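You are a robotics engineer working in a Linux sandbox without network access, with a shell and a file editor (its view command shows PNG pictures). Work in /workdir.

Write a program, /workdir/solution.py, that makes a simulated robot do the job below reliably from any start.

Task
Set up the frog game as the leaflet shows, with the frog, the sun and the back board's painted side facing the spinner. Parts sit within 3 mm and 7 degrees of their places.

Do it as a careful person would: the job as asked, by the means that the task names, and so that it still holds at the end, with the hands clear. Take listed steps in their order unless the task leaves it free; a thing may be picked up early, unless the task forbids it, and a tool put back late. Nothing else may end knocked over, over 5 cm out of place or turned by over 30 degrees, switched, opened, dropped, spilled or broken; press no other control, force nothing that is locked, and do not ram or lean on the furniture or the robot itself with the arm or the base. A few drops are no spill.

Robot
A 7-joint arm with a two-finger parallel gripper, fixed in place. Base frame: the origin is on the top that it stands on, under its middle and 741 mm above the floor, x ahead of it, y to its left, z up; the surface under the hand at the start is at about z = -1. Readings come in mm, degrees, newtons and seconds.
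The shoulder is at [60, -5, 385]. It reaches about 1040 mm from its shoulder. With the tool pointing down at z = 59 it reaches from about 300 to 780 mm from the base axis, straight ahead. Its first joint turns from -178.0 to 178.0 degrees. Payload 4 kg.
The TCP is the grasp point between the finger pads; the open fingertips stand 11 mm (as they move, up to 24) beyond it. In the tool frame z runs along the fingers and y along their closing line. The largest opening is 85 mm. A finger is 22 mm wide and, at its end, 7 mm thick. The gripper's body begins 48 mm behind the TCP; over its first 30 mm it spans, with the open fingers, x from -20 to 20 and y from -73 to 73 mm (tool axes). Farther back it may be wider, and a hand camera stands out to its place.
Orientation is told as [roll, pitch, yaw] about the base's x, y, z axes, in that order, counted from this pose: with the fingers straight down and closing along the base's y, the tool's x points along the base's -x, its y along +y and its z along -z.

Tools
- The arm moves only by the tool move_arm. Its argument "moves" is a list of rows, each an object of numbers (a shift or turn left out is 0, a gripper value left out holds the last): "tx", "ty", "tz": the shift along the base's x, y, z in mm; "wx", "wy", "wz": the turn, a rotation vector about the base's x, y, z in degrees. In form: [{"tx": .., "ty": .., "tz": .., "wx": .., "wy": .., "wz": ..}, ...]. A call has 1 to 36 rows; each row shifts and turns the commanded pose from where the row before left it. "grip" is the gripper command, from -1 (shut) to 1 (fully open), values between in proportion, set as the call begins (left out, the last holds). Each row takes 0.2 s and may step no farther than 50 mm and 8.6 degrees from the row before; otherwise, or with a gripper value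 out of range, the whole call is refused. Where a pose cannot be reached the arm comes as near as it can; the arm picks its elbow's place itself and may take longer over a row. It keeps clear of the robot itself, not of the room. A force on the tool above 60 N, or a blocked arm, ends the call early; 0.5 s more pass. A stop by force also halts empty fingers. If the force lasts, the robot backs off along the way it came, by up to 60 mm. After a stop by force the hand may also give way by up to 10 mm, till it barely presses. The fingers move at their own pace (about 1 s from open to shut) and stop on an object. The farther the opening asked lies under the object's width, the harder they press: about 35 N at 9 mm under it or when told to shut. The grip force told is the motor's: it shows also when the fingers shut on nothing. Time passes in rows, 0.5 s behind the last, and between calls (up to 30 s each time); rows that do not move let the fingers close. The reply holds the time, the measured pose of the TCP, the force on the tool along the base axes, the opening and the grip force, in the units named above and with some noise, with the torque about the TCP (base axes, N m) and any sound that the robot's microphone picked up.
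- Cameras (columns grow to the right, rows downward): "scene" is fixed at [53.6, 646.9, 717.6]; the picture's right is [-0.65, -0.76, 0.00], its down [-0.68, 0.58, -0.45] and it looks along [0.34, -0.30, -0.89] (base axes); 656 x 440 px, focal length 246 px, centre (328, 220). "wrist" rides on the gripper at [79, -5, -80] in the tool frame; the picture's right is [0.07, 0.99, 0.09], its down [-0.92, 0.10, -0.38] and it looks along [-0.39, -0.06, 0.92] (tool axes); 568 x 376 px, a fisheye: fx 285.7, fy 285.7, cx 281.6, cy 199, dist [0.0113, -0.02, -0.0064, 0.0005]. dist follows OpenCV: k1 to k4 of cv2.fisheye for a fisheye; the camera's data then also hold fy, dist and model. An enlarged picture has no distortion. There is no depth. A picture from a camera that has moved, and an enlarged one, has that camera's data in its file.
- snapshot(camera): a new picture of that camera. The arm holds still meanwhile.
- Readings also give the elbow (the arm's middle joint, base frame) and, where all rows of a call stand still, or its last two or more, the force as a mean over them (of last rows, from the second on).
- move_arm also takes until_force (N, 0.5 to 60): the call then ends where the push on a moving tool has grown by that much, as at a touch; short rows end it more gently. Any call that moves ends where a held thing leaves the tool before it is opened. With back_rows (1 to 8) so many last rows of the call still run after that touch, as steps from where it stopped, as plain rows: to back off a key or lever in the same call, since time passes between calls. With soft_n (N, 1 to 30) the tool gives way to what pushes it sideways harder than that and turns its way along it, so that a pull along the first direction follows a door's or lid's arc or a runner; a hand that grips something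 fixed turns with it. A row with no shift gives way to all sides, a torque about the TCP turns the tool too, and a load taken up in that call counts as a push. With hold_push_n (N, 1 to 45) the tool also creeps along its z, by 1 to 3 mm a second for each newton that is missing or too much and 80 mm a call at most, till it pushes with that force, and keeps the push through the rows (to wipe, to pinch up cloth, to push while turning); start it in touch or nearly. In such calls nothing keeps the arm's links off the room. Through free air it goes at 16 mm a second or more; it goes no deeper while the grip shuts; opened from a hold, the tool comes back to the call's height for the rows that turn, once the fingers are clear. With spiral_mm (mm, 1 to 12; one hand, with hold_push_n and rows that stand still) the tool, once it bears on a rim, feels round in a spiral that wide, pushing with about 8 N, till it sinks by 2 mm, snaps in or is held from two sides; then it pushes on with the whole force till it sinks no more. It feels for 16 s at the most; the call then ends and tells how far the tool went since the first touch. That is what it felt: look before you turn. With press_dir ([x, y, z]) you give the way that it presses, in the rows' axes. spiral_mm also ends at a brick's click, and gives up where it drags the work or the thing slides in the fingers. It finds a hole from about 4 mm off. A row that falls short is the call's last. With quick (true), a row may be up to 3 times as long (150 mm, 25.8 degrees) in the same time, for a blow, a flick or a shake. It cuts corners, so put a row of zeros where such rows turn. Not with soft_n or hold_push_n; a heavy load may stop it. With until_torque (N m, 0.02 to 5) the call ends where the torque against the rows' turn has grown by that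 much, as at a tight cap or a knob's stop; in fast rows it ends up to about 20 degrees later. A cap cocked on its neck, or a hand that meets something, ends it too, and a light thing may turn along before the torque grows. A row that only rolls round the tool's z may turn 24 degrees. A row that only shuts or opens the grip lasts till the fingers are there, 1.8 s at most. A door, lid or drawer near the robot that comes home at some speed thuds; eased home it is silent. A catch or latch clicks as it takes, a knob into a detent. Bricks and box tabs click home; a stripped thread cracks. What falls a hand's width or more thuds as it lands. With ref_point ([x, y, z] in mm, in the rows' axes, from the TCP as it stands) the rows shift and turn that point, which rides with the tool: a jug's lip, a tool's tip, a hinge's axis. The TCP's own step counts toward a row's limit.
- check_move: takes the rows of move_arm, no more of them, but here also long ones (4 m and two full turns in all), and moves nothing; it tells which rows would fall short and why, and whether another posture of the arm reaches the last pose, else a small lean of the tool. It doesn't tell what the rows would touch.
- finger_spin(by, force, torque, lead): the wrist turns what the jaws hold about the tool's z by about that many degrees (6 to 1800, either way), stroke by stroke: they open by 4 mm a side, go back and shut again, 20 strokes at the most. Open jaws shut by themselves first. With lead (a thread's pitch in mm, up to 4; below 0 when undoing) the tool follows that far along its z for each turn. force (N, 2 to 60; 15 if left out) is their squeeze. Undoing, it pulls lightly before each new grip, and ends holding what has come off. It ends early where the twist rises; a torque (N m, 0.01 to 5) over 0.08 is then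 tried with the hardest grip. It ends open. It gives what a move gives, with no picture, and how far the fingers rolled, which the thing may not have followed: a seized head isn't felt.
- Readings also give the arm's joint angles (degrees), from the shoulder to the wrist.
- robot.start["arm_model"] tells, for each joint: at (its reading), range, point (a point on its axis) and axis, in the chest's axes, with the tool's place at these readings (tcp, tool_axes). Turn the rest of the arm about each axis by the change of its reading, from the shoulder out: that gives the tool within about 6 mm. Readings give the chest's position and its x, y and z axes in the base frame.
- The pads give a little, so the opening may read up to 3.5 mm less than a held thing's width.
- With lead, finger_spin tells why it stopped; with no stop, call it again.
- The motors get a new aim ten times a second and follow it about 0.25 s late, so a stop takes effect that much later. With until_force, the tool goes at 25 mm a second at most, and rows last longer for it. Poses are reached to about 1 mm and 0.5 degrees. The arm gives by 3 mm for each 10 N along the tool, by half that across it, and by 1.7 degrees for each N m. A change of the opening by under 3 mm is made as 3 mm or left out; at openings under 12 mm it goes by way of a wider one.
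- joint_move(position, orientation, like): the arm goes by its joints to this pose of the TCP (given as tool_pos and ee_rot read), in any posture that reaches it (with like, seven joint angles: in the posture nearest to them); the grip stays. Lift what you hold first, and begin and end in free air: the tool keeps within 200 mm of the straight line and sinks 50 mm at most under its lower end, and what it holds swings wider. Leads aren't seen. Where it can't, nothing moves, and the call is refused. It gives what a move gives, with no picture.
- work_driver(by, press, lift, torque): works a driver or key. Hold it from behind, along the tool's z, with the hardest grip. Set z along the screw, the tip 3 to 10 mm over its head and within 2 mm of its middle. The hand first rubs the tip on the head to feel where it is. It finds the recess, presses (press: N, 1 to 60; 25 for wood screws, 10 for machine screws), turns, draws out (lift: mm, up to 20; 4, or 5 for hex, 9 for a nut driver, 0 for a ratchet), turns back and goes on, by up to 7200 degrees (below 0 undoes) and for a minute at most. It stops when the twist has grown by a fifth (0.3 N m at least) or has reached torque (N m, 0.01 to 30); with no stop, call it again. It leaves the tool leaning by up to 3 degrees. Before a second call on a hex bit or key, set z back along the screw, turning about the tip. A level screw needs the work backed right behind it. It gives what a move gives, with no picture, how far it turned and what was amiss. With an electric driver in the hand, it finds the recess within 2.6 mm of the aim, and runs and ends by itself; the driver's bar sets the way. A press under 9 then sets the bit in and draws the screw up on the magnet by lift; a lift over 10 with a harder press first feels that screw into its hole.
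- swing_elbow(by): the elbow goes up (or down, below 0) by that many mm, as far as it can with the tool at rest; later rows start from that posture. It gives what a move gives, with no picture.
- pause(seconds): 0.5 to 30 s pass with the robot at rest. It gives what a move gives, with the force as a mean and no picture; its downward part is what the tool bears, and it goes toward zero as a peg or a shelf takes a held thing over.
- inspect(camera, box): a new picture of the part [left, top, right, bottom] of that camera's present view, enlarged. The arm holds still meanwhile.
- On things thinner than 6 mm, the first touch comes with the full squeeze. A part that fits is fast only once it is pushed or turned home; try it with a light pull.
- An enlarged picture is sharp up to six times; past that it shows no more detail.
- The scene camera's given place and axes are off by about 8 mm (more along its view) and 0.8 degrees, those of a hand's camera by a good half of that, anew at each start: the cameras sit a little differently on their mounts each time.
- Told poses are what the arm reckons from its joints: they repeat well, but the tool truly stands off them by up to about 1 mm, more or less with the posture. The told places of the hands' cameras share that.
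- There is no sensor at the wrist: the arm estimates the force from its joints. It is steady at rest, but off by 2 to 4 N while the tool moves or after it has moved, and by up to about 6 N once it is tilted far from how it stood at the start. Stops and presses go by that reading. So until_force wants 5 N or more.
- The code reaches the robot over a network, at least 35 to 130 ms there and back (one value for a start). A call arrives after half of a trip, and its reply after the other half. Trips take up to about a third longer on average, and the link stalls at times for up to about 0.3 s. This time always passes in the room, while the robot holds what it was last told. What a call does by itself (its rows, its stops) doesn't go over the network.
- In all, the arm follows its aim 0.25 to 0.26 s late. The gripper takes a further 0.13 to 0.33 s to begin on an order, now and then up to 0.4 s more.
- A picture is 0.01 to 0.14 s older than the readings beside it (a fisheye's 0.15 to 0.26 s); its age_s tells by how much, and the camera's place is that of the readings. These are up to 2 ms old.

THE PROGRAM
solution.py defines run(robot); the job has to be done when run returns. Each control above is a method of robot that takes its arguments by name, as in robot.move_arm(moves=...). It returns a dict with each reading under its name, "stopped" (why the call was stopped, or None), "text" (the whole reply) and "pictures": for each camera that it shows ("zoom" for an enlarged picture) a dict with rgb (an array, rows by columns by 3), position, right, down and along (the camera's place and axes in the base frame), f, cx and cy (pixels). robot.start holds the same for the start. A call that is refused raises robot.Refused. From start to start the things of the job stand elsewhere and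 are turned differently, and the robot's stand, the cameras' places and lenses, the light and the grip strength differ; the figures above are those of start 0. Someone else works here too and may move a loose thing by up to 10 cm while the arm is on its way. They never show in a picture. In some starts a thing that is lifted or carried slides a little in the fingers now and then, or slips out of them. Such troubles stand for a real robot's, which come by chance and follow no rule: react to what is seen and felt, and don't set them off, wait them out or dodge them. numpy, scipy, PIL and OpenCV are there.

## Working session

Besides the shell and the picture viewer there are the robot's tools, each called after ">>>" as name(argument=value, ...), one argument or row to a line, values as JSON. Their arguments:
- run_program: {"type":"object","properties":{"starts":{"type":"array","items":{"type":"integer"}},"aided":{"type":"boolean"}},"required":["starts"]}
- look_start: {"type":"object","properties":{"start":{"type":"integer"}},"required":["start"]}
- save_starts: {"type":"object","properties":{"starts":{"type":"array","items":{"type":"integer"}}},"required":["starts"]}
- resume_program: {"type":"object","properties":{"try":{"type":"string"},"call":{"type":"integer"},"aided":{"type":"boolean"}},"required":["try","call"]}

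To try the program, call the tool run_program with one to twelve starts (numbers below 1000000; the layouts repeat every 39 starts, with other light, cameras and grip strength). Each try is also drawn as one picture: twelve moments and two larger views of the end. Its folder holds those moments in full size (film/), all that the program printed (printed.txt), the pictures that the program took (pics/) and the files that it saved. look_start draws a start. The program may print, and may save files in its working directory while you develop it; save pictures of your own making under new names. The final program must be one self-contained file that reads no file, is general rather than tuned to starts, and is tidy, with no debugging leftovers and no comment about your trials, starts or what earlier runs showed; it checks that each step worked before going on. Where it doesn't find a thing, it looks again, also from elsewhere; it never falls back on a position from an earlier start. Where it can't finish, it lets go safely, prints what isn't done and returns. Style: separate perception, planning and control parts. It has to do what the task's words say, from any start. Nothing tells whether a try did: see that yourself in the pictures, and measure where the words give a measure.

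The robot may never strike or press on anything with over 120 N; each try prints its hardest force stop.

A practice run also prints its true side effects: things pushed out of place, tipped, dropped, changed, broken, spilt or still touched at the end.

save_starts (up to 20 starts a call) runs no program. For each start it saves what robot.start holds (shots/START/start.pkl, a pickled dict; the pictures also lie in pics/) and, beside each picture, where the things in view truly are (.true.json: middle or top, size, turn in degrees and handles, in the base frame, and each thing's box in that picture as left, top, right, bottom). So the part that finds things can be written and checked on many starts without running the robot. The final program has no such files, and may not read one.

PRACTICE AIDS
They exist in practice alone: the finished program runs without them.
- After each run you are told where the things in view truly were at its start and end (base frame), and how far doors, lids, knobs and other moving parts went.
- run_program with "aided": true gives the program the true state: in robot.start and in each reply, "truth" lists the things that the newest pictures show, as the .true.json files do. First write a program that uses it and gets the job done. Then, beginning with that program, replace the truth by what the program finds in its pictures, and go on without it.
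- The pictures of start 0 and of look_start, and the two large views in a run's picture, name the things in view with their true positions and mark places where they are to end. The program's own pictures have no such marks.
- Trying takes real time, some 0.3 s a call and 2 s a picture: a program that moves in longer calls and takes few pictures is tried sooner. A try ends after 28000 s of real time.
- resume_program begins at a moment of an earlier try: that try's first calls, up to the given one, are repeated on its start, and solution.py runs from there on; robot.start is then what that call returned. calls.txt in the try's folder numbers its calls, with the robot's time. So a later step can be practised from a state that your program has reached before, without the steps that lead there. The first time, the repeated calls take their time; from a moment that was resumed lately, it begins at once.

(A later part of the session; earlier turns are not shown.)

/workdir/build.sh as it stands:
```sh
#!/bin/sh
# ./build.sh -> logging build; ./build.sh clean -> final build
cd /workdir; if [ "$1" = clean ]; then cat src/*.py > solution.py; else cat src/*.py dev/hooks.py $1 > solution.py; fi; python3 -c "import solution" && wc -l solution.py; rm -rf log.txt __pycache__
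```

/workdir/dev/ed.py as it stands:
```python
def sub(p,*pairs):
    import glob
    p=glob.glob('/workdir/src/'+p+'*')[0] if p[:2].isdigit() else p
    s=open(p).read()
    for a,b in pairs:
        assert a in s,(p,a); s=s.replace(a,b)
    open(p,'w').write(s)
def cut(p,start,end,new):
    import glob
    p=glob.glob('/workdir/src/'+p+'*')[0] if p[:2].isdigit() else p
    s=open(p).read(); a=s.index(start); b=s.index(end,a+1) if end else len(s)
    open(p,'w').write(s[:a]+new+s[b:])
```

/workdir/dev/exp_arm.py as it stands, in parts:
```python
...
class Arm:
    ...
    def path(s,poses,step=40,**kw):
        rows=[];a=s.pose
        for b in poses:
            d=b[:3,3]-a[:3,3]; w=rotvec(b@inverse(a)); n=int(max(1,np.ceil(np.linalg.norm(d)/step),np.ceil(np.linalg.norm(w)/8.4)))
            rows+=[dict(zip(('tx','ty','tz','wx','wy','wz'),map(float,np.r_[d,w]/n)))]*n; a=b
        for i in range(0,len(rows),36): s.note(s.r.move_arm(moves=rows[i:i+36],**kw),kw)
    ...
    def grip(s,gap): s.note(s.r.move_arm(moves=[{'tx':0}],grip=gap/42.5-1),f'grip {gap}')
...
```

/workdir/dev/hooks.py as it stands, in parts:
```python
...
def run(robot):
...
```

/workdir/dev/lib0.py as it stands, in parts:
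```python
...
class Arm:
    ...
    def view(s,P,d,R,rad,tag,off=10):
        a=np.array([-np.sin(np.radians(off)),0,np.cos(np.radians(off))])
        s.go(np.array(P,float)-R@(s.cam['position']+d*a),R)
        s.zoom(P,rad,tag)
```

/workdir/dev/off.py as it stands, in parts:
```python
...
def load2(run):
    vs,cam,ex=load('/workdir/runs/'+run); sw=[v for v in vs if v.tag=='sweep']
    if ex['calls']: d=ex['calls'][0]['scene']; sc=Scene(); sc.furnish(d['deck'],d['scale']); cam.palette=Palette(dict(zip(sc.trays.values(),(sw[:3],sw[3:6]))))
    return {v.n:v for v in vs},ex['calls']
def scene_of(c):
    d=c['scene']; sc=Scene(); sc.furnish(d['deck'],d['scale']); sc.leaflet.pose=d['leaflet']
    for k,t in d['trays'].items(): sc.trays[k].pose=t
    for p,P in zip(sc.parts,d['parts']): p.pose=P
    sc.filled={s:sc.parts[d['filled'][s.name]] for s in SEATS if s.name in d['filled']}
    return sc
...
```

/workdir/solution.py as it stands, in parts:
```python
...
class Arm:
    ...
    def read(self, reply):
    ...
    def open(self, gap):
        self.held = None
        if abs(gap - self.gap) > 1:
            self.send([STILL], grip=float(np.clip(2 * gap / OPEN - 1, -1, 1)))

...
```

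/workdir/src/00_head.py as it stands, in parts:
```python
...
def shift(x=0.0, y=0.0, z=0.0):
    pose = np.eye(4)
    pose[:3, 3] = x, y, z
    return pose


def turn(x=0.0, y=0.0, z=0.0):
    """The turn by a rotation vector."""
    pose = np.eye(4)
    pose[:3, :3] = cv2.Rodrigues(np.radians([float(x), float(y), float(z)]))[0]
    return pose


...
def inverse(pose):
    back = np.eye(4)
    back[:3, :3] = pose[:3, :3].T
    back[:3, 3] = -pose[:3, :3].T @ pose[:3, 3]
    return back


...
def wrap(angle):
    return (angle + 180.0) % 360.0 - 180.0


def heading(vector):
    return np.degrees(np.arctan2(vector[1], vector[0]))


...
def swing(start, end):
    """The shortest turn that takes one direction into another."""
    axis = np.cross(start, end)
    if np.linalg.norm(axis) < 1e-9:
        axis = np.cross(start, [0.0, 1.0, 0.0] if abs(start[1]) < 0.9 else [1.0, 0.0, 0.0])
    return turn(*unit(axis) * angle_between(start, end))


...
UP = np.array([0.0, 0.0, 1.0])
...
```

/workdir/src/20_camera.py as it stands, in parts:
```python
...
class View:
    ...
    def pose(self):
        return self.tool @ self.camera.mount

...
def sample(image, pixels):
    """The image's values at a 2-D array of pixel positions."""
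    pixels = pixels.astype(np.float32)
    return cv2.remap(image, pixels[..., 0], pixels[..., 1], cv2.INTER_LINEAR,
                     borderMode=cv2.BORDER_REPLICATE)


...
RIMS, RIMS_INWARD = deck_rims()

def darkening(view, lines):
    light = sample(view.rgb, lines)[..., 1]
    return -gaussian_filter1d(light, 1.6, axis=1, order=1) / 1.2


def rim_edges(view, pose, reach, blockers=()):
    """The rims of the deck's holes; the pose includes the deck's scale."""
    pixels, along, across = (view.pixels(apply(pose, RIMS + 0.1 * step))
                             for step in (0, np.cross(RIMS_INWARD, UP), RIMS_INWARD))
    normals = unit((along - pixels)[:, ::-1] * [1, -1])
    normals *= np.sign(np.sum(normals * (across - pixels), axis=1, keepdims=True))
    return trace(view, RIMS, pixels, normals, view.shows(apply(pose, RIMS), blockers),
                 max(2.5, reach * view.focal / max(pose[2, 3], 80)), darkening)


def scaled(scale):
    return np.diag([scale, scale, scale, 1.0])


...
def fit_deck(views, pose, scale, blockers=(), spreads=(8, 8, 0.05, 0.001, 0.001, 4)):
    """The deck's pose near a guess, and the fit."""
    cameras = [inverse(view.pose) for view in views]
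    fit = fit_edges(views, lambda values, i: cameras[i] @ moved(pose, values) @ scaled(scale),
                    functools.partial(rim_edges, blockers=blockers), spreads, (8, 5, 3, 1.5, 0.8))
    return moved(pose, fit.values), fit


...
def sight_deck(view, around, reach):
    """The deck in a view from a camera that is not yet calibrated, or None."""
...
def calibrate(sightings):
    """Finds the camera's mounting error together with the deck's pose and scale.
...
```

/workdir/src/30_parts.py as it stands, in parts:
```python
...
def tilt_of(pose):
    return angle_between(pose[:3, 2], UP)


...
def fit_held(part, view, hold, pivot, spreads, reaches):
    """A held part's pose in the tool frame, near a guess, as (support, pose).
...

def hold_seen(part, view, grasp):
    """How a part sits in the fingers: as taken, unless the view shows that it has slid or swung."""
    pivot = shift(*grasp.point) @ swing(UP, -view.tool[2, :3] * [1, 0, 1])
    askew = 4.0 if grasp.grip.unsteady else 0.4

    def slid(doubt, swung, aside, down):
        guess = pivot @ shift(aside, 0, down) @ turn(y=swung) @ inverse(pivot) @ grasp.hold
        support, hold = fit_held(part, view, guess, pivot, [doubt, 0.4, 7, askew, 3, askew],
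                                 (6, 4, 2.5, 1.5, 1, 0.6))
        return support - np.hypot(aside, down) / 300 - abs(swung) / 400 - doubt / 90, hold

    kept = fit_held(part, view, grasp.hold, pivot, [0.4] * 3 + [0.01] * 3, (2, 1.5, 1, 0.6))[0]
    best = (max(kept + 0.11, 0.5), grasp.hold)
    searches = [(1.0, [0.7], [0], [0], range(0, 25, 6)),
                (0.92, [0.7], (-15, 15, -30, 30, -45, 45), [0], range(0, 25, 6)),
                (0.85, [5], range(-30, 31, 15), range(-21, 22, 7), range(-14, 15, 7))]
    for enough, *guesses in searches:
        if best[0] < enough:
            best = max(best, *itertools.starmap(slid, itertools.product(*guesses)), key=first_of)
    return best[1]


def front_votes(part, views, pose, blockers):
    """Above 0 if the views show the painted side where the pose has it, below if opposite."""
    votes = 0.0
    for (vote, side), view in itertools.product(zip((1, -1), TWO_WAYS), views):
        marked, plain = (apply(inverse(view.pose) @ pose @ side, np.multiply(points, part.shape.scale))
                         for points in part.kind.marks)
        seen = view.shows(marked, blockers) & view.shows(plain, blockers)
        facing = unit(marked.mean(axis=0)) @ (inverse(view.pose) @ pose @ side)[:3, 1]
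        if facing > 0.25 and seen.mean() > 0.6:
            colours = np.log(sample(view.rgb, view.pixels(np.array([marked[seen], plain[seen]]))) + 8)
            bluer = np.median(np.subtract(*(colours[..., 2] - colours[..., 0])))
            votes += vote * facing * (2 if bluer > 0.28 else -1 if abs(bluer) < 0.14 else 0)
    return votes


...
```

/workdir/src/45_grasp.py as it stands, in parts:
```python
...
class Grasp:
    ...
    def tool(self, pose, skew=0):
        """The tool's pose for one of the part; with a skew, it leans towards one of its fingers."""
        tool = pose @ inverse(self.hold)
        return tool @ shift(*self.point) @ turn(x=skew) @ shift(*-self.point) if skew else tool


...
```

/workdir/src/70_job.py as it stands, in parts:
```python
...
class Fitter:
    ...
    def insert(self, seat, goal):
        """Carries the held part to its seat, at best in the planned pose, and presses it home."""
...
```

View /workdir/dev/v.png

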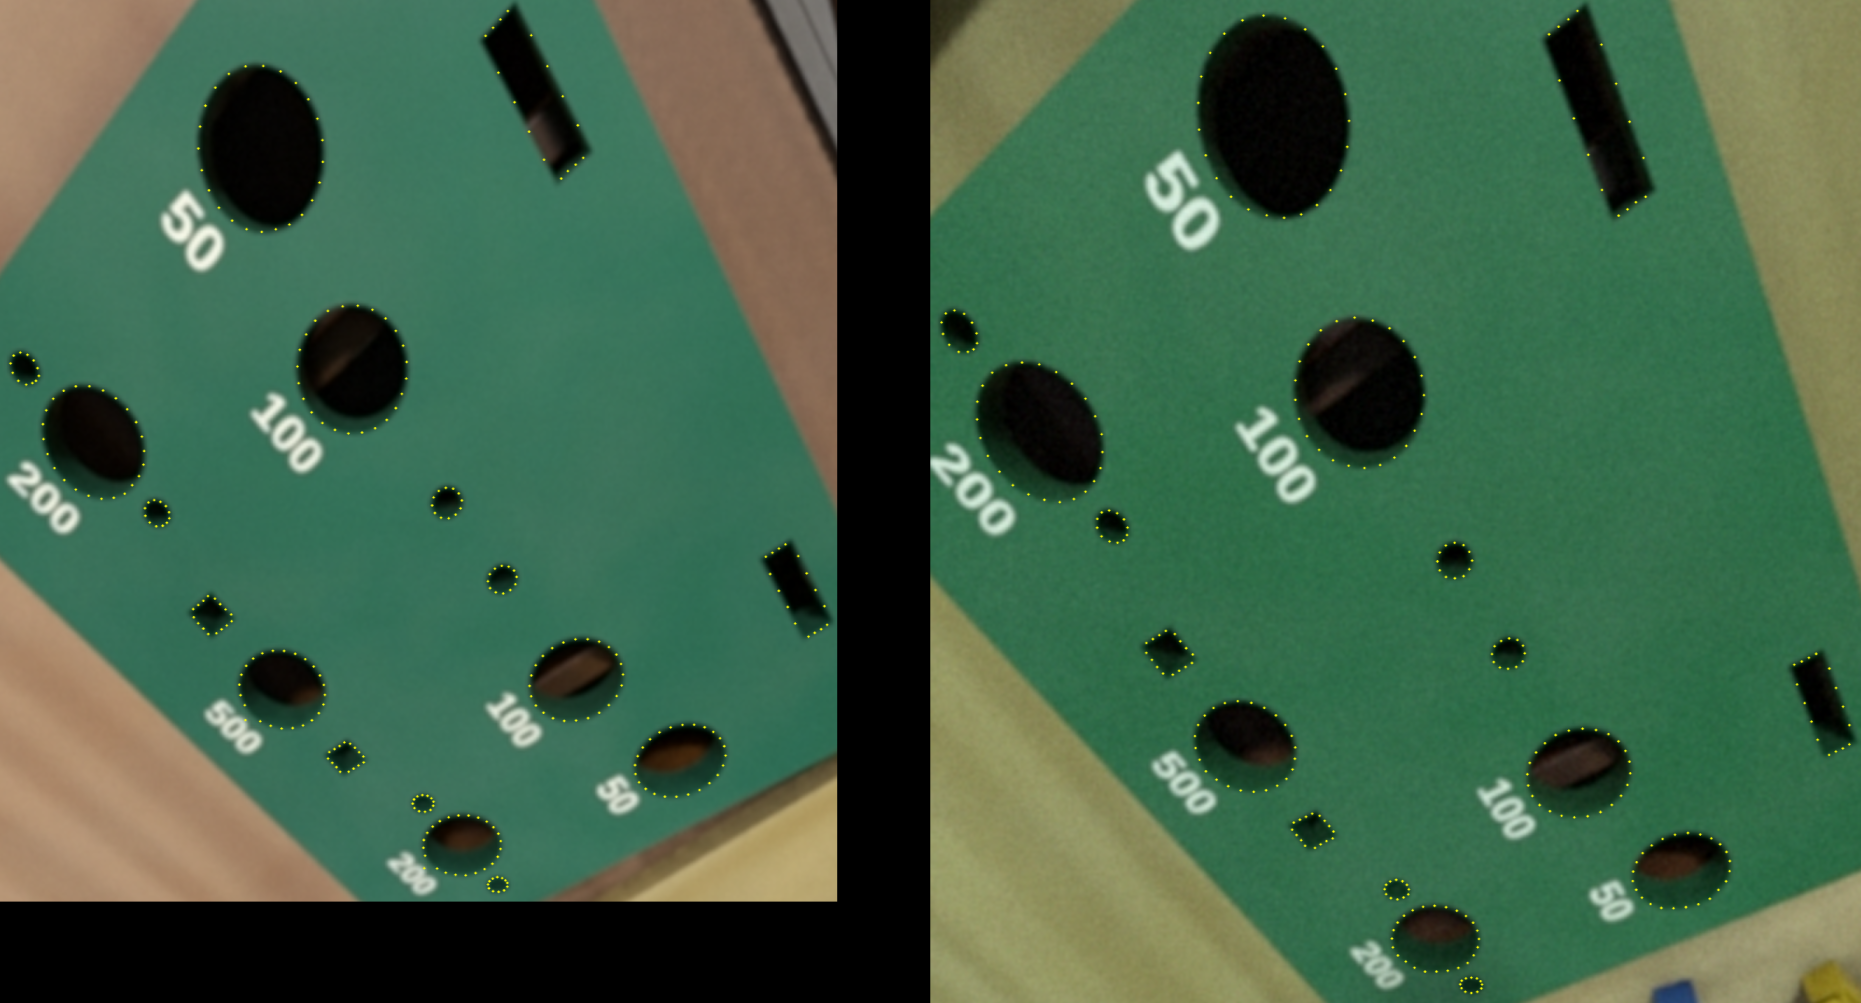

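```bash
cd /workdir/dev && cat > t30.py <<'E'
from off import *
from multiprocessing import Pool
def one(run):
    V,C=load2(run)
    if not C: return ''
    sc=scene_of(C[0]); big=[]; small=[]
    for v in [v for v in V.values() if v.tag=='measure_deck'][1:7]:
        Q=fit_deck([v],sc.deck.pose,sc.scale,spreads=(10,10,20,2,2,5))[0]
        P=inverse(v.pose)@Q@scaled(sc.scale); e=rim_edges(v,P,1.2); B=np.linalg.inv(P)
        d=np.c_[(e.pixels-v.centre)/v.focal,np.ones(len(e.pixels))]@B[:3,:3].T; X=B[:3,3]-d*(B[2,3]/d[:,2:])
        idx=[np.argmin(np.abs(RIMS-p).sum(1)) for p in e.points]; r=-np.sum((X-e.points)*RIMS_INWARD[idx],1)
        big+=list(r[np.array(idx)<168]); small+=list(r[np.array(idx)>=168])
    n=int(run.split('start')[1]); return f'L{n%39:02d}/{n}:{np.median(big):+.2f},{np.median(small):+.2f}'
cv2.setNumThreads(1)
runs=[os.path.basename(r) for a in sys.argv[1:] for r in sorted(glob.glob(f'/workdir/runs/{a}'))]
print(' '.join(sorted(Pool(2,maxtasksperchild=1).imap(one,runs))))
E
timeout 550 python3 t30.py '02[023]*' '019*' '018*' '017*'
```

```text
L01/1:-0.17,-0.17 L02/41:-0.18,-0.17 L03/1017:-0.17,-0.16 L03/42:-0.30,-0.33 L05/5:-0.18,-0.18 L06/6:-0.41,-0.48 L07/7:-0.20,-0.20 L09/9:-0.23,-0.23 L10/10:-0.35,-0.40 L11/50:-0.33,-0.35 L12/1026:-0.23,-0.24 L13/1027:-0.25,-0.26 L13/91:-0.19,-0.20 L14/1028:-0.40,-0.46 L14/14:-0.33,-0.37 L15/1029:-0.28,-0.30 L15/15:-0.34,-0.37 L16/1030:-0.19,-0.18 L16/16:-0.18,-0.17 L16/55:-0.28,-0.30 L17/1031:-0.21,-0.21 L17/17:-0.30,-0.34 L17/17:-0.31,-0.33 L18/1032:-0.21,-0.21 L18/18:-0.26,-0.27 L18/57:-0.28,-0.30 L19/1033:-0.28,-0.31 L20/1034:-0.23,-0.25 L20/20:-0.19,-0.19 L21/1035:-0.36,-0.39 L22/1036:-0.16,-0.15 L22/1036:-0.16,-0.16 L23/1037:-0.20,-0.20 L23/23:-0.29,-0.31 L23/62:-0.20,-0.19 L24/1038:-0.19,-0.19 L24/24:-0.19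,-0.20 L24/24:-0.20,-0.20 L25/1039:-0.36,-0.41 L25/25:-0.27,-0.29 L26/1040:-0.15,-0.14 L26/65:-0.16,-0.15 L27/1041:-0.14,-0.12 L27/27:-0.29,-0.32 L28/1042:-0.21,-0.21 L28/28:-0.31,-0.36 L29/1043:-0.34,-0.39 L29/29:-0.39,-0.45 L30/1044:-0.15,-0.15 L30/69:-0.26,-0.28 L31/1045:-0.47,-0.54 L31/31:-0.44,-0.51 L32/1046:-0.32,-0.36 L32/32:-0.19,-0.19 L33/1047:-0.35,-0.41 L33/33:-0.35,-0.40 L34/34:-0.36,-0.40 L35/35:-0.33,-0.36 L37/37:-0.15,-0.14 L38/38:-0.43,-0.51
```

```bash
cd /workdir/dev && cat > t31.py <<'E'
from off import *
import off
from multiprocessing import Pool
def lin(view, lines):
    light = sample(view.rgb, lines)[..., 1] + 1
    light = light * (light / light.max(axis=1, keepdims=True)) ** 1.2
    return -gaussian_filter1d(light, 1.6, axis=1, order=1) / 2.0
old=darkening
def one(run):
    V,C=load2(run); sc=scene_of(C[0]); vs=[v for v in V.values() if v.tag=='measure_deck'][1:7]; vs[0].camera.error=np.eye(4)
    t=[t for v in vs for t in v.truth if 'deck' in t['name']][0]; o=[]
    for f in (old,lin):
        off.darkening=f; S=[sight_deck(v,sc.deck.pose[:3,3],260) for v in vs]; e,P,s,fit=calibrate([x for x in S if x])
        o+=[fit.support,100*(s-(t['size'][0]+t['size'][1])/460),P[2,3]-t['foot_top_z'][0]-55*t['size'][0]/260,np.hypot(*(P[:2,3]-t['centre'][:2]))]
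    return run,np.array(o)
cv2.setNumThreads(1)
runs=[os.path.basename(r) for a in sys.argv[1:] for r in sorted(glob.glob(f'/workdir/runs/{a}'))]
R=list(Pool(2,maxtasksperchild=1).imap(one,runs)); A=np.array([o for _,o in R])
for r,o in R:
    if min(o[0],o[4])<.96: print(r,o)
print('mean',A.mean(0),'\nstd ',A.std(0),'\nmin ',A.min(0),'\nmax ',A.max(0))
E
timeout 570 python3 t31.py '02[023]*' '019*'
```

```text
022_start1028 [ 0.9  -0.6  -0.76  0.63  1.   -0.21 -0.8   0.5 ]
022_start1035 [ 0.95 -0.57  0.15  0.49  1.   -0.13  0.09  0.39]
023_start1045 [ 0.9  -0.74 -0.5   0.13  0.99 -0.28 -0.5   0.14]
019_start31 [ 0.93 -0.66 -0.46  0.3   0.99 -0.24 -0.42  0.37]
019_start38 [ 0.91 -0.47  0.2   0.67  1.   -0.08  0.27  0.66]
mean [ 0.99 -0.22 -0.02  0.58  1.   -0.02 -0.09  0.57] 
std  [0.03 0.23 0.37 0.33 0.   0.17 0.35 0.33] 
min  [ 0.9  -0.74 -0.8   0.1   0.99 -0.32 -0.86  0.1 ] 
max  [1.   0.38 0.81 1.62 1.   0.43 0.73 1.64]
```

```bash
cd /workdir && python3 - <<'E'
import sys; sys.path.insert(0,'/workdir/dev')
from ed import *
cut('20','def darkening(','def rim_edges(','''def darkening(view, lines):
    """How fast the green fades along lines; in linear light, where blur does not shift an edge."""
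    green = sample(view.rgb, lines)[..., 1] + 1
    light = green * (green / green.max(axis=1, keepdims=True)) ** 1.2
    return -gaussian_filter1d(light, 1.6, axis=1, order=1) / 2.0


''')
E
./build.sh
```

```text
2275 solution.py
```

>>> run_program(
  starts=[1048,1049,1050,1051,1052,20001,30002,40003,50004,60005,70006,80007],
  aided=true,
)

```text
start 1048: the program ran to its end; ended at 500 s after 372 calls; force stops 0; side effects: none; picture: runs/027_start1048/film.png
truly, at the start (base frame, mm): frog game deck middle [537.0, 74.0, 23.0], turned -134.0 degrees; spinner post middle [810.0, 256.0, 24.0], turned -48.0 degrees; spinner post middle [388.0, -36.0, 24.0], turned -56.0 degrees; spinner middle [342.0, 35.0, 25.0], turned 123.0 degrees; bridge middle [718.0, 338.0, 25.0], turned 136.0 degrees; bridge middle [659.0, 276.0, 25.0], turned 136.0 degrees; brass frog middle [750.0, 201.0, 29.0], turned 136.0 degrees; painted back board middle [313.0, -108.0, 48.0], turned -46.0 degrees; sun face middle [397.0, -101.0, 43.0], turned 41.0 degrees; frog game leaflet middle [674.0, -121.0, 130.0], turned -137.0 degrees; spinner board middle [354.0, -69.0, 11.0], turned -136.0 degrees
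truly, at the end (base frame, mm): frog game deck middle [537.0, 75.0, 23.0], turned -134.0 degrees; spinner post middle [475.0, 92.0, 61.0], turned -135.0 degrees; spinner post middle [518.0, 136.0, 61.0], turned 45.0 degrees; spinner middle [496.0, 114.0, 76.0], turned 45.0 degrees; bridge middle [444.0, 47.0, 62.0], turned 45.0 degrees; bridge middle [562.0, 168.0, 62.0], turned 46.0 degrees; brass frog middle [549.0, 63.0, 66.0], turned -134.0 degrees; painted back board middle [593.0, 19.0, 84.0], turned -134.0 degrees; sun face middle [593.0, 19.0, 150.0], turned -134.0 degrees; spinner board middle [354.0, -69.0, 11.0], turned -136.0 degrees; frog board middle [736.0, 261.0, 5.0], turned -134.0 degrees; frog game leaflet middle [674.0, -121.0, 130.0], turned -137.0 degrees
The frog game is set up.

start 1049: the program ran to its end; ended at 527 s after 419 calls; force stops 0; side effects: none; picture: runs/027_start1049/film.png
truly, at the start (base frame, mm): frog game deck middle [508.0, 8.0, 19.0], turned -141.0 degrees; spinner post middle [770.0, 164.0, 20.0], turned 38.0 degrees; spinner post middle [323.0, -83.0, 20.0], turned -150.0 degrees; spinner middle [242.0, -64.0, 21.0], turned 27.0 degrees; bridge middle [687.0, 263.0, 21.0], turned 128.0 degrees; bridge middle [616.0, 208.0, 21.0], turned -52.0 degrees; brass frog middle [700.0, 116.0, 25.0], turned 128.0 degrees; painted back board middle [243.0, -158.0, 45.0], turned -47.0 degrees; sun face middle [354.0, -132.0, 40.0], turned 44.0 degrees; frog game leaflet middle [654.0, -183.0, 124.0], turned -141.0 degrees; spinner board middle [287.0, -117.0, 6.0], turned -137.0 degrees
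truly, at the end (base frame, mm): frog game deck middle [508.0, 8.0, 19.0], turned -141.0 degrees; spinner post middle [445.0, 34.0, 59.0], turned 39.0 degrees; spinner post middle [497.0, 75.0, 59.0], turned -141.0 degrees; spinner middle [471.0, 54.0, 74.0], turned 39.0 degrees; bridge middle [408.0, -9.0, 60.0], turned 39.0 degrees; bridge middle [547.0, 103.0, 60.0], turned -141.0 degrees; brass frog middle [520.0, -6.0, 64.0], turned -141.0 degrees; painted back board middle [560.0, -57.0, 84.0], turned -141.0 degrees; sun face middle [561.0, -57.0, 153.0], turned -141.0 degrees; frog board middle [694.0, 181.0, 0.0], turned -142.0 degrees; spinner board middle [287.0, -117.0, 6.0], turned -137.0 degrees
spinner: it has moved; trying again.
The frog game is set up.

start 1050: the program ran to its end; ended at 478 s after 357 calls; force stops 0; side effects: none; picture: runs/027_start1050/film.png
truly, at the start (base frame, mm): frog game deck middle [539.0, 98.0, 26.0], turned -132.0 degrees; spinner post middle [778.0, 293.0, 27.0], turned 38.0 degrees; spinner post middle [385.0, -44.0, 27.0], turned 139.0 degrees; spinner middle [305.0, -6.0, 28.0], turned -13.0 degrees; bridge middle [674.0, 380.0, 28.0], turned 138.0 degrees; bridge middle [610.0, 311.0, 28.0], turned -42.0 degrees; brass frog middle [714.0, 230.0, 32.0], turned 138.0 degrees; painted back board middle [310.0, -131.0, 53.0], turned -41.0 degrees; sun face middle [417.0, -115.0, 48.0], turned 36.0 degrees; frog game leaflet middle [734.0, -66.0, 130.0], turned -131.0 degrees; spinner board middle [351.0, -84.0, 13.0], turned -131.0 degrees
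truly, at the end (base frame, mm): frog game deck middle [539.0, 98.0, 26.0], turned -132.0 degrees; spinner post middle [470.0, 115.0, 68.0], turned 48.0 degrees; spinner post middle [516.0, 166.0, 68.0], turned -132.0 degrees; spinner middle [493.0, 140.0, 84.0], turned 48.0 degrees; bridge middle [437.0, 63.0, 69.0], turned 48.0 degrees; bridge middle [564.0, 201.0, 69.0], turned -132.0 degrees; brass frog middle [554.0, 85.0, 73.0], turned -132.0 degrees; painted back board middle [603.0, 38.0, 94.0], turned -132.0 degrees; sun face middle [602.0, 38.0, 167.0], turned -132.0 degrees; frog board middle [696.0, 296.0, 6.0], turned -132.0 degrees; spinner board middle [351.0, -84.0, 13.0], turned -131.0 degrees
The frog game is set up.

start 1051: the program ran to its end; ended at 514 s after 379 calls; force stops 0; side effects: none; picture: runs/027_start1051/film.png
truly, at the start (base frame, mm): frog game deck middle [511.0, -23.0, 21.0], turned -143.0 degrees; spinner post middle [821.0, 133.0, 22.0], turned 47.0 degrees; spinner post middle [340.0, -135.0, 22.0], turned 36.0 degrees; spinner middle [314.0, -58.0, 23.0], turned 138.0 degrees; bridge middle [734.0, 230.0, 23.0], turned 130.0 degrees; bridge middle [665.0, 173.0, 23.0], turned -50.0 degrees; brass frog middle [752.0, 82.0, 27.0], turned 130.0 degrees; painted back board middle [246.0, -193.0, 47.0], turned -58.0 degrees; sun face middle [370.0, -191.0, 42.0], turned 39.0 degrees; frog board middle [744.0, 147.0, 1.0], turned -140.0 degrees; spinner board middle [298.0, -162.0, 8.0], turned -148.0 degrees
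truly, at the end (base frame, mm): frog game deck middle [511.0, -23.0, 21.0], turned -143.0 degrees; spinner post middle [448.0, 5.0, 61.0], turned -143.0 degrees; spinner post middle [500.0, 45.0, 61.0], turned 37.0 degrees; spinner middle [475.0, 25.0, 77.0], turned -143.0 degrees; bridge middle [410.0, -37.0, 62.0], turned 37.0 degrees; bridge middle [552.0, 71.0, 62.0], turned -143.0 degrees; brass frog middle [522.0, -36.0, 66.0], turned -142.0 degrees; painted back board middle [561.0, -89.0, 86.0], turned -143.0 degrees; sun face middle [561.0, -89.0, 156.0], turned -142.0 degrees; frog game leaflet middle [693.0, -215.0, 126.0], turned -146.0 degrees; frog board middle [744.0, 147.0, 1.0], turned -140.0 degrees; spinner board middle [298.0, -162.0, 8.0], turned -148.0 degrees
The frog game is set up.

start 1052: the program ran to its end; ended at 490 s after 372 calls; force stops 0; side effects: none; picture: runs/027_start1052/film.png
truly, at the start (base frame, mm): frog game deck middle [468.0, 168.0, 25.0], turned -123.0 degrees; spinner post middle [699.0, 406.0, 26.0], turned 46.0 degrees; spinner post middle [303.0, 9.0, 26.0], turned 144.0 degrees; spinner middle [240.0, 48.0, 27.0], turned 40.0 degrees; bridge middle [599.0, 473.0, 27.0], turned 144.0 degrees; bridge middle [550.0, 405.0, 27.0], turned -36.0 degrees; brass frog middle [649.0, 345.0, 30.0], turned 144.0 degrees; painted back board middle [243.0, -73.0, 49.0], turned -36.0 degrees; sun face middle [365.0, -49.0, 44.0], turned 57.0 degrees; frog game leaflet middle [685.0, 36.0, 132.0], turned -128.0 degrees; frog board middle [627.0, 401.0, 7.0], turned -126.0 degrees; spinner board middle [276.0, -28.0, 13.0], turned -126.0 degrees
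truly, at the end (base frame, mm): frog game deck middle [468.0, 168.0, 25.0], turned -123.0 degrees; spinner post middle [405.0, 174.0, 62.0], turned 57.0 degrees; spinner post middle [439.0, 225.0, 62.0], turned -123.0 degrees; spinner middle [422.0, 199.0, 76.0], turned 57.0 degrees; bridge middle [385.0, 125.0, 63.0], turned 57.0 degrees; bridge middle [475.0, 263.0, 63.0], turned -124.0 degrees; brass frog middle [481.0, 160.0, 66.0], turned -123.0 degrees; painted back board middle [532.0, 126.0, 85.0], turned -123.0 degrees; sun face middle [533.0, 126.0, 149.0], turned -123.0 degrees; spinner board middle [276.0, -28.0, 13.0], turned -126.0 degrees; frog board middle [627.0, 401.0, 7.0], turned -126.0 degrees
The frog game is set up.

start 20001: the program ran to its end; ended at 540 s after 399 calls; force stops 0; side effects: none; picture: runs/027_start20001/film.png
truly, at the start (base frame, mm): frog game deck middle [478.0, 140.0, 21.0], turned -114.0 degrees; spinner post middle [686.0, 387.0, 22.0], turned 139.0 degrees; spinner post middle [336.0, -16.0, 22.0], turned 152.0 degrees; spinner middle [307.0, -68.0, 23.0], turned -25.0 degrees; bridge middle [574.0, 459.0, 23.0], turned 145.0 degrees; bridge middle [522.0, 384.0, 23.0], turned -35.0 degrees; brass frog middle [632.0, 319.0, 27.0], turned 145.0 degrees; painted back board middle [284.0, -115.0, 47.0], turned -28.0 degrees; sun face middle [375.0, -58.0, 42.0], turned 61.0 degrees; frog game leaflet middle [682.0, 10.0, 125.0], turned -119.0 degrees; spinner board middle [312.0, -61.0, 8.0], turned -118.0 degrees
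truly, at the end (base frame, mm): frog game deck middle [478.0, 140.0, 21.0], turned -114.0 degrees; spinner post middle [409.0, 135.0, 61.0], turned 66.0 degrees; spinner post middle [437.0, 196.0, 61.0], turned -114.0 degrees; spinner middle [423.0, 165.0, 77.0], turned 66.0 degrees; bridge middle [395.0, 79.0, 63.0], turned 66.0 degrees; bridge middle [470.0, 244.0, 63.0], turned -114.0 degrees; brass frog middle [496.0, 133.0, 67.0], turned -115.0 degrees; painted back board middle [556.0, 106.0, 87.0], turned -114.0 degrees; sun face middle [556.0, 105.0, 158.0], turned -114.0 degrees; frog board middle [607.0, 381.0, 1.0], turned -125.0 degrees; spinner board middle [312.0, -61.0, 8.0], turned -118.0 degrees
The frog game is set up.

start 30002: the program ran to its end; ended at 483 s after 364 calls; force stops 0; side effects: none; picture: runs/027_start30002/film.png
truly, at the start (base frame, mm): frog game deck middle [596.0, 42.0, 19.0], turned -150.0 degrees; spinner post middle [901.0, 233.0, 17.0], turned 14.0 degrees; spinner post middle [398.0, -48.0, 20.0], turned 35.0 degrees; spinner middle [351.0, -15.0, 21.0], turned 13.0 degrees; bridge middle [770.0, 282.0, 21.0], turned 124.0 degrees; bridge middle [701.0, 235.0, 21.0], turned -56.0 degrees; brass frog middle [774.0, 143.0, 25.0], turned 124.0 degrees; painted back board middle [324.0, -119.0, 44.0], turned -46.0 degrees; sun face middle [418.0, -113.0, 39.0], turned 34.0 degrees
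truly, at the end (base frame, mm): frog game deck middle [596.0, 42.0, 19.0], turned -150.0 degrees; spinner post middle [541.0, 75.0, 57.0], turned 29.0 degrees; spinner post middle [595.0, 106.0, 57.0], turned 30.0 degrees; spinner middle [568.0, 90.0, 71.0], turned 30.0 degrees; bridge middle [501.0, 41.0, 58.0], turned -150.0 degrees; bridge middle [645.0, 124.0, 58.0], turned -150.0 degrees; brass frog middle [604.0, 28.0, 61.0], turned -153.0 degrees; painted back board middle [634.0, -26.0, 80.0], turned -150.0 degrees; sun face middle [635.0, -26.0, 145.0], turned -150.0 degrees; frog board middle [772.0, 204.0, 1.0], turned -146.0 degrees; spinner board middle [364.0, -80.0, 7.0], turned -136.0 degrees
truly, parts that move: pizza box inner wall turns from 90 (shut) to 0 (open) degrees: 0 at the start, 0 to 0 on the way, 0 at the end
The frog game is set up.

start 40003: the program ran to its end; ended at 489 s after 375 calls; force stops 0; side effects: none; picture: runs/027_start40003/film.png
truly, at the start (base frame, mm): frog game deck middle [340.0, 410.0, 19.0], turned -94.0 degrees; spinner post middle [416.0, 726.0, 20.0], turned -177.0 degrees; spinner post middle [317.0, 209.0, 20.0], turned 0.0 degrees; spinner middle [239.0, 215.0, 22.0], turned 111.0 degrees; bridge middle [279.0, 729.0, 22.0], turned 176.0 degrees; bridge middle [273.0, 635.0, 22.0], turned -4.0 degrees; brass frog middle [405.0, 637.0, 26.0], turned 176.0 degrees; painted back board middle [304.0, 94.0, 46.0], turned -7.0 degrees; sun face middle [412.0, 164.0, 41.0], turned 98.0 degrees; frog board middle [350.0, 677.0, -1.0], turned -94.0 degrees
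truly, at the end (base frame, mm): frog game deck middle [340.0, 410.0, 19.0], turned -94.0 degrees; spinner post middle [274.0, 381.0, 61.0], turned -94.0 degrees; spinner post middle [279.0, 449.0, 61.0], turned 86.0 degrees; spinner middle [277.0, 415.0, 78.0], turned 86.0 degrees; bridge middle [280.0, 321.0, 62.0], turned -94.0 degrees; bridge middle [294.0, 508.0, 62.0], turned -94.0 degrees; brass frog middle [359.0, 409.0, 66.0], turned -94.0 degrees; painted back board middle [427.0, 404.0, 87.0], turned -94.0 degrees; sun face middle [426.0, 404.0, 160.0], turned -94.0 degrees; spinner board middle [311.0, 157.0, 6.0], turned -97.0 degrees; frog board middle [350.0, 677.0, -1.0], turned -94.0 degrees
The frog game is set up.

start 50004: the program ran to its end; ended at 492 s after 376 calls; force stops 0; side effects: none; picture: runs/027_start50004/film.png
truly, at the start (base frame, mm): frog game deck middle [551.0, -32.0, 25.0], turned -150.0 degrees; spinner post middle [849.0, 80.0, 26.0], turned -53.0 degrees; spinner post middle [362.0, -123.0, 26.0], turned -67.0 degrees; spinner middle [299.0, -88.0, 28.0], turned 31.0 degrees; bridge middle [783.0, 189.0, 28.0], turned 119.0 degrees; bridge middle [706.0, 146.0, 28.0], turned -61.0 degrees; brass frog middle [774.0, 44.0, 31.0], turned 119.0 degrees; painted back board middle [268.0, -175.0, 51.0], turned -61.0 degrees; sun face middle [359.0, -190.0, 46.0], turned -157.0 degrees; frog game leaflet middle [710.0, -242.0, 131.0], turned -153.0 degrees; spinner board middle [319.0, -147.0, 13.0], turned -151.0 degrees; frog board middle [778.0, 108.0, 6.0], turned -151.0 degrees
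truly, at the end (base frame, mm): frog game deck middle [551.0, -32.0, 25.0], turned -150.0 degrees; spinner post middle [494.0, 3.0, 65.0], turned -150.0 degrees; spinner post middle [549.0, 35.0, 65.0], turned 30.0 degrees; spinner middle [522.0, 19.0, 80.0], turned 31.0 degrees; bridge middle [451.0, -34.0, 66.0], turned 30.0 degrees; bridge middle [603.0, 54.0, 66.0], turned -150.0 degrees; brass frog middle [560.0, -47.0, 69.0], turned -151.0 degrees; painted back board middle [592.0, -103.0, 89.0], turned -150.0 degrees; sun face middle [593.0, -102.0, 157.0], turned -150.0 degrees; frog board middle [778.0, 108.0, 6.0], turned -151.0 degrees; spinner board middle [320.0, -147.0, 13.0], turned -151.0 degrees
The frog game is set up.

start 60005: the program ran to its end; ended at 800 s after 524 calls; force stops 0; side effects: none; picture: runs/027_start60005/film.png
truly, at the start (base frame, mm): frog game deck middle [492.0, 156.0, 24.0], turned -120.0 degrees; spinner post middle [692.0, 374.0, 25.0], turned -118.0 degrees; spinner post middle [347.0, -45.0, 25.0], turned 139.0 degrees; spinner middle [288.0, -33.0, 27.0], turned 79.0 degrees; bridge middle [585.0, 437.0, 26.0], turned 147.0 degrees; bridge middle [539.0, 365.0, 26.0], turned -33.0 degrees; brass frog middle [644.0, 309.0, 30.0], turned 147.0 degrees; painted back board middle [287.0, -130.0, 49.0], turned -35.0 degrees; sun face middle [411.0, -111.0, 44.0], turned 68.0 degrees
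truly, at the end (base frame, mm): frog game deck middle [492.0, 156.0, 24.0], turned -120.0 degrees; spinner post middle [428.0, 157.0, 62.0], turned -120.0 degrees; spinner post middle [459.0, 211.0, 62.0], turned -120.0 degrees; spinner middle [443.0, 185.0, 77.0], turned 60.0 degrees; bridge middle [410.0, 106.0, 64.0], turned 60.0 degrees; bridge middle [494.0, 253.0, 64.0], turned -120.0 degrees; brass frog middle [507.0, 148.0, 67.0], turned -120.0 degrees; painted back board middle [561.0, 117.0, 86.0], turned -120.0 degrees; sun face middle [561.0, 116.0, 152.0], turned -120.0 degrees; frog board middle [618.0, 365.0, 6.0], turned -123.0 degrees
frog: it slipped out of the fingers; trying again.
frog: it does not go into its seat; trying again.
right bridge: it slipped out of the fingers; trying again.
The frog game is set up.

start 70006: the program ran to its end; ended at 473 s after 369 calls; force stops 0; side effects: none; picture: runs/027_start70006/film.png
truly, at the start (base frame, mm): frog game deck middle [535.0, 43.0, 24.0], turned -141.0 degrees; spinner post middle [833.0, 197.0, 25.0], turned 41.0 degrees; spinner post middle [366.0, -81.0, 25.0], turned 41.0 degrees; spinner middle [322.0, -16.0, 26.0], turned 53.0 degrees; bridge middle [750.0, 286.0, 26.0], turned 131.0 degrees; bridge middle [687.0, 231.0, 26.0], turned 131.0 degrees; brass frog middle [770.0, 149.0, 30.0], turned 131.0 degrees; painted back board middle [282.0, -139.0, 48.0], turned -56.0 degrees; sun face middle [388.0, -168.0, 43.0], turned 20.0 degrees; frog board middle [761.0, 209.0, 6.0], turned -139.0 degrees
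truly, at the end (base frame, mm): frog game deck middle [535.0, 43.0, 24.0], turned -141.0 degrees; spinner post middle [476.0, 68.0, 61.0], turned 39.0 degrees; spinner post middle [524.0, 106.0, 61.0], turned 39.0 degrees; spinner middle [500.0, 86.0, 76.0], turned 39.0 degrees; bridge middle [441.0, 28.0, 62.0], turned 39.0 degrees; bridge middle [571.0, 131.0, 62.0], turned 39.0 degrees; brass frog middle [546.0, 30.0, 66.0], turned -141.0 degrees; painted back board middle [584.0, -17.0, 85.0], turned -141.0 degrees; sun face middle [584.0, -17.0, 150.0], turned -141.0 degrees; spinner board middle [328.0, -107.0, 12.0], turned -146.0 degrees; frog board middle [761.0, 209.0, 6.0], turned -139.0 degrees
The frog game is set up.

start 80007: the program ran to its end; ended at 498 s after 382 calls; force stops 0; side effects: none; picture: runs/027_start80007/film.png
truly, at the start (base frame, mm): frog game deck middle [460.0, 44.0, 18.0], turned -137.0 degrees; spinner post middle [723.0, 227.0, 19.0], turned 45.0 degrees; spinner post middle [297.0, -109.0, 19.0], turned 18.0 degrees; spinner middle [227.0, -113.0, 21.0], turned -95.0 degrees; bridge middle [629.0, 315.0, 21.0], turned 135.0 degrees; bridge middle [565.0, 252.0, 21.0], turned -45.0 degrees; brass frog middle [659.0, 171.0, 24.0], turned 135.0 degrees; painted back board middle [202.0, -165.0, 44.0], turned -60.0 degrees; sun face middle [301.0, -205.0, 39.0], turned 46.0 degrees; frog game leaflet middle [648.0, -123.0, 124.0], turned -139.0 degrees; spinner board middle [254.0, -135.0, 5.0], turned -150.0 degrees
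truly, at the end (base frame, mm): frog game deck middle [460.0, 44.0, 18.0], turned -137.0 degrees; spinner post middle [396.0, 64.0, 58.0], turned 44.0 degrees; spinner post middle [443.0, 110.0, 58.0], turned 43.0 degrees; spinner middle [419.0, 87.0, 74.0], turned 43.0 degrees; bridge middle [361.0, 19.0, 59.0], turned 43.0 degrees; bridge middle [491.0, 141.0, 59.0], turned -136.0 degrees; brass frog middle [473.0, 30.0, 63.0], turned -137.0 degrees; painted back board middle [517.0, -17.0, 83.0], turned -137.0 degrees; sun face middle [517.0, -16.0, 153.0], turned -136.0 degrees; frog board middle [646.0, 234.0, -1.0], turned -135.0 degrees
The frog game is set up.
```

```bash
cd /workdir; ./dev/sum.sh 027 | grep -v "held .* \(1.0\|0.9[0-9]*\) *err" | grep -v "^   miss\|^== .*END [45]" | cut -c1-150; grep "^[>=!]" runs/027_start60005/log.txt | awk '/fill frog/{p=1} /fill left post/{p=0} p' | grep "^!\|= \(choose\|pick\|hold_seen\|lower\|press\|relocate\)" | sed 's/  */ /g' | cut -c1-175 | head -36
```

```text
    spinner: pick failed #181: it has moved
    spinner #208: q=0.01 spinner c=[241.4 -64.9 21.4] yaw=26.7 tilt=0.0 | err [-70.6 40.1 0.4] yaw 30.0 tilt 0
    back board #286: q=0.75 back board c=[ 246.9 -193.1 47.1] yaw=121.5 tilt=0.0 | err [ 0.9 -0.1 0.1] yaw -58.0 tilt 0
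== runs/027_start60005 s=0.9491 sup=0.998 true 0.95)] END 800.2 cpu 100.9642
    frog: insert failed #88: it slipped out of the fingers
    frog #130: held [2.1, 0.1, 1.9, -2.8, 1.0, -3.8] 0.65 err [-0.3 -1.8 1.2] ya
    frog #134: lower None [-0.5 -0.2 12.9 -0.2 0.1 0.1]
    frog #136: press_home False [10.8 0.2 23.2 -0. -0. -0.2]
    frog #141: held [0.5, 0.1, 0.0, -3.5, -1.4, -4.5] 0.74 err [-0.6 -1.6 1. ] ya
    frog #144: lower None [-0.8 0.4 12.1 0.2 -0.2 0.2]
    frog #146: press_home False [-0.3 -8. 23.9 0.3 0.2 0.5]
    frog #157: lower None [-0.6 -0.3 11.8 0.3 -0.3 -0. ]
    frog #159: press_home False [ 4.1 -10.4 22.2 0.4 -0.1 0.5]
    frog: insert failed #159: it does not go into its seat
    right bridge: pick failed #366: it slipped out of the fingers
    left bridge #244: lower None [ 1. -0.6 14.3 -0.3 -0. 0.2]
= relocate 0.1s q=0.95 frog c=[644.4 308.3 30.8] yaw=147.4 tilt=0.0 | err [ 0.4 -0.7 0.8] yaw 147.0 tilt 0
= choose cost 0.3 g0 frog tilt 0>0 gcost 0.0 open 61 skew 0 pick [653. 27. 41. 0. 0. 30.] put [476. 17. 78. 0. 0. 133.]
= pick gap 49.2 width 48.4
! insert failed #88: it slipped out of the fingers
! fill failed #88: it slipped out of the fingers
= relocate 2.0s q=0.83 frog c=[707.7 238. 22.9] yaw=-111.4 tilt=101.8 | err [-0.3 0. 0.9] yaw -112.0 tilt 102
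= choose cost 17.3 g1 frog tilt 102>0 gcost 3.0 open 75 skew 15 pick [ 760. 41. 29. -53. 24. -100.] put [657. 32. 73. -22. 40. 29.]
= pick gap 62.0 width 61.7
= hold_seen 6.0s frog [ 2.1 0.1 1.9 -2.8 1. -3.8] sup=0.65 frog c=[507.7 147.2 89.2] yaw=-115.2 tilt=1.4 | err [-0.3 -1.8 1.2] yaw -100.0 tilt 4
= lower None [-0.5 -0.2 12.9 -0.2 0.1 0.1]
= press_home False [10.8 0.2 23.2 -0. -0. -0.2]
= hold_seen 7.1s frog [ 0.5 0.1 0. -3.5 -1.4 -4.5] sup=0.74 frog c=[506.4 147.4 92. ] yaw=-114.3 tilt=1.7 | err [-0.6 -1.6 1. ] yaw -105.0 tilt 0
= lower None [-0.8 0.4 12.1 0.2 -0.2 0.2]
= press_home False [-0.3 -8. 23.9 0.3 0.2 0.5]
= hold_seen 6.9s frog [ 0. -0. -0. 0. 0. 0.] sup=0.72 frog c=[507. 146.5 92.4] yaw=-119.8 tilt=0.2 | err [-1. -1.5 0.4] yaw -111.0 tilt 0
= lower None [-0.6 -0.3 11.8 0.3 -0.3 -0. ]
= press_home False [ 4.1 -10.4 22.2 0.4 -0.1 0.5]
! insert failed #159: it does not go into its seat
! fill failed #159: it does not go into its seat
= relocate 0.7s q=0.97 frog c=[304.6 262.6 26.6] yaw=-110.9 tilt=23.2 | err [-0.4 -0.4 0.6] yaw -111.0 tilt 23
= choose cost 1.1 g0 frog tilt 23>0 gcost 0.0 open 61 skew 0 pick [360. 46. 41. -1. -0. -67.] put [568. 8. 77. 14. 18. -38.]
= pick gap 49.2 width 48.4
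= hold_seen 0.0s frog [ 0. -0. -0. 0. 0. 0.] sup=0.91 frog c=[507.2 146.4 91.1] yaw=-120.1 tilt=0.2 | err [ 0.2 -0.6 0.1] yaw -120.0 tilt 1
= lower None [-0.5 0. -0.1 -0.2 -0.1 0.2]
= press_home True [-0.5 0. -0.1 -0.2 -0.1 0.2]
= relocate 0.1s q=0.94 frog c=[506.9 148. 67.8] yaw=-119.9 tilt=0.0 | err [-0.1 -0. 0.8] yaw -120.0 tilt 0
```

```bash
cd /workdir && python3 - <<'E'
import sys; sys.path.insert(0,'/workdir/dev')
from ed import *
cut('30','def hold_seen(','def front_votes(','''def hold_seen(part, view, grasp):
    """How a part sits in the fingers: as taken, unless the view shows that it has slid or turned."""
    pivot = shift(*grasp.point) @ swing(UP, -view.tool[2, :3] * [1, 0, 1])
    askew, twists = (4.0, range(-28, 29, 7)) if grasp.grip.unsteady else (0.4, [0])

    def slid(doubt, swung, twisted, aside, down):
        guess = pivot @ shift(aside, 0, down) @ turn(0, swung, twisted) @ inverse(pivot) @ grasp.hold
        support, hold = fit_held(part, view, guess, pivot, [doubt, 0.4, 7, askew, 3, askew],
                                 (6, 4, 2.5, 1.5, 1, 0.6))
        return support - np.hypot(aside, down) / 300 - np.hypot(swung, twisted) / 400 - doubt / 90, hold

    kept = fit_held(part, view, grasp.hold, pivot, [0.4] * 3 + [0.01] * 3, (2, 1.5, 1, 0.6))[0]
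    best = (max(kept + 0.11, 0.5), grasp.hold)
    searches = [(1.0, [0.7], [0], [0], [0], range(0, 25, 6)),
                (0.92, [0.7], (-15, 15, -30, 30, -45, 45), [0], [0], range(0, 25, 6)),
                (0.85, [2], (0, -10, 10), twists, [0], (0, 6)),
                (0.85, [5], range(-30, 31, 15), [0], range(-21, 22, 7), range(-14, 15, 7))]
    for enough, *guesses in searches:
        if best[0] < enough:
            best = max(best, *itertools.starmap(slid, itertools.product(*guesses)), key=first_of)
    return best[1]


''')
E
cd dev; cat > t32.py <<'E'
# frog in hand vs truth
from off import *
from multiprocessing import Pool
def one(run):
    V,C=load2(run); out=[]
    for c in C:
        if c['kind']=='held' and c['part']==0:
            sc=scene_of(c); p=sc.parts[0]; v=V[c['views'][0]]; t=[t for t in v.truth if t['name']=='brass frog'][0]
            g=NS(point=c['point'],hold=c['guess'],grip=NS(unsteady=True)); H=hold_seen(p,v,g); P=v.tool@H
            sup=fit_held(p,v,H,np.eye(4),[.4]*3+[.01]*3,(1.5,.6))[0]; dy=wrap(heading(P[:3,0])-t['yaw']); old=wrap(heading((v.tool@c['pose'])[:3,0])-t['yaw'])
            if sup<.82 or abs(dy)>2 or abs(old)>2: out.append(f"{run} #{v.n} sup {sup:.2f} yaw err {dy:.1f} (was {old:.1f}) tilt {tilt_of(P):.0f}/{t['tilt']}")
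    return out
cv2.setNumThreads(1)
runs=[os.path.basename(r) for a in sys.argv[1:] for r in sorted(glob.glob(f'/workdir/runs/{a}'))]
for o in Pool(2,maxtasksperchild=1).imap(one,runs):
    if o: print('\n'.join(o),flush=True)
E
timeout 550 python3 t32.py '027*' '020*' '023*'
```

```text
027_start1051 #91 sup 0.82 yaw err -1.1 (was -1.1) tilt 0/0
027_start20001 #89 sup 0.81 yaw err 0.4 (was 0.4) tilt 1/1
027_start50004 #88 sup 0.81 yaw err 0.9 (was 0.9) tilt 0/0
027_start60005 #130 sup 0.81 yaw err -0.3 (was -15.2) tilt 4/4
027_start60005 #141 sup 0.82 yaw err -1.5 (was -9.3) tilt 1/0
027_start60005 #151 sup 0.72 yaw err -8.8 (was -8.8) tilt 0/0
020_start57 #127 sup 0.49 yaw err -6.9 (was -6.9) tilt 0/11
020_start57 #138 sup 0.70 yaw err -6.0 (was -6.0) tilt 7/10
020_start62 #130 sup 0.97 yaw err -0.5 (was -3.0) tilt 47/48
023_start1037 #89 sup 0.78 yaw err -0.5 (was -0.5) tilt 0/0
023_start1038 #90 sup 0.80 yaw err 0.3 (was 0.3) tilt 0/0
023_start1042 #87 sup 0.81 yaw err -0.1 (was -0.1) tilt 0/0
023_start1045 #89 sup 0.76 yaw err -0.8 (was -0.8) tilt 0/0
023_start1047 #87 sup 0.76 yaw err 0.4 (was 0.4) tilt 0/0
```

```bash
cd /workdir && ./build.sh clean && awk 'length>120{print FILENAME": "FNR": "length}' solution.py; grep -n -i "truth\|open(\"\|open('\|pickle\|debug\|TODO\|start [0-9]\|trial" solution.py; python3 - <<'E'
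import ast,re,collections
s=open('/workdir/solution.py').read(); t=ast.parse(s); W=collections.Counter(re.findall(r'\w+',s))
names=set()
for n in ast.walk(t):
    if isinstance(n,(ast.FunctionDef,ast.ClassDef)): names.add(n.name)
    if isinstance(n,(ast.Import,ast.ImportFrom)): names|={a.asname or a.name for a in n.names}
    if isinstance(n,ast.Name) and isinstance(n.ctx,ast.Store): names.add(n.id)
    if isinstance(n,ast.Attribute) and isinstance(n.ctx,ast.Store): names.add(n.attr)
print('used once:',[n for n in names if W[n]<2])
for f in ast.walk(t):
    if isinstance(f,ast.FunctionDef):
        loads={n.id for n in ast.walk(f) if isinstance(n,ast.Name) and isinstance(n.ctx,ast.Load)}
        st={n.id for n in ast.walk(f) if isinstance(n,ast.Name) and isinstance(n.ctx,ast.Store)}|{a.arg for a in f.args.args}
        u=st-loads-{'_','self'}
        if u: print(f.name,u)
E
grep -n "print(" solution.py
```

```text
2192 solution.py
640:    def misses(trial, edges):
643:            rays = apply(place(trial, index), found.points)
used once: ['run']
2173:                print(f"{seat.name}: {trouble}; trying again.")
2190:            print(f"Stopped: {trouble}.")
2192:    print(f"Not in place: {missing}." if missing else "The frog game is set up.")
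```

```bash
cd /workdir && cp solution.py dev/clean_028.py; md5sum solution.py
```

```text
529c078e3ba611b0d47288ad88d8d569  solution.py
```

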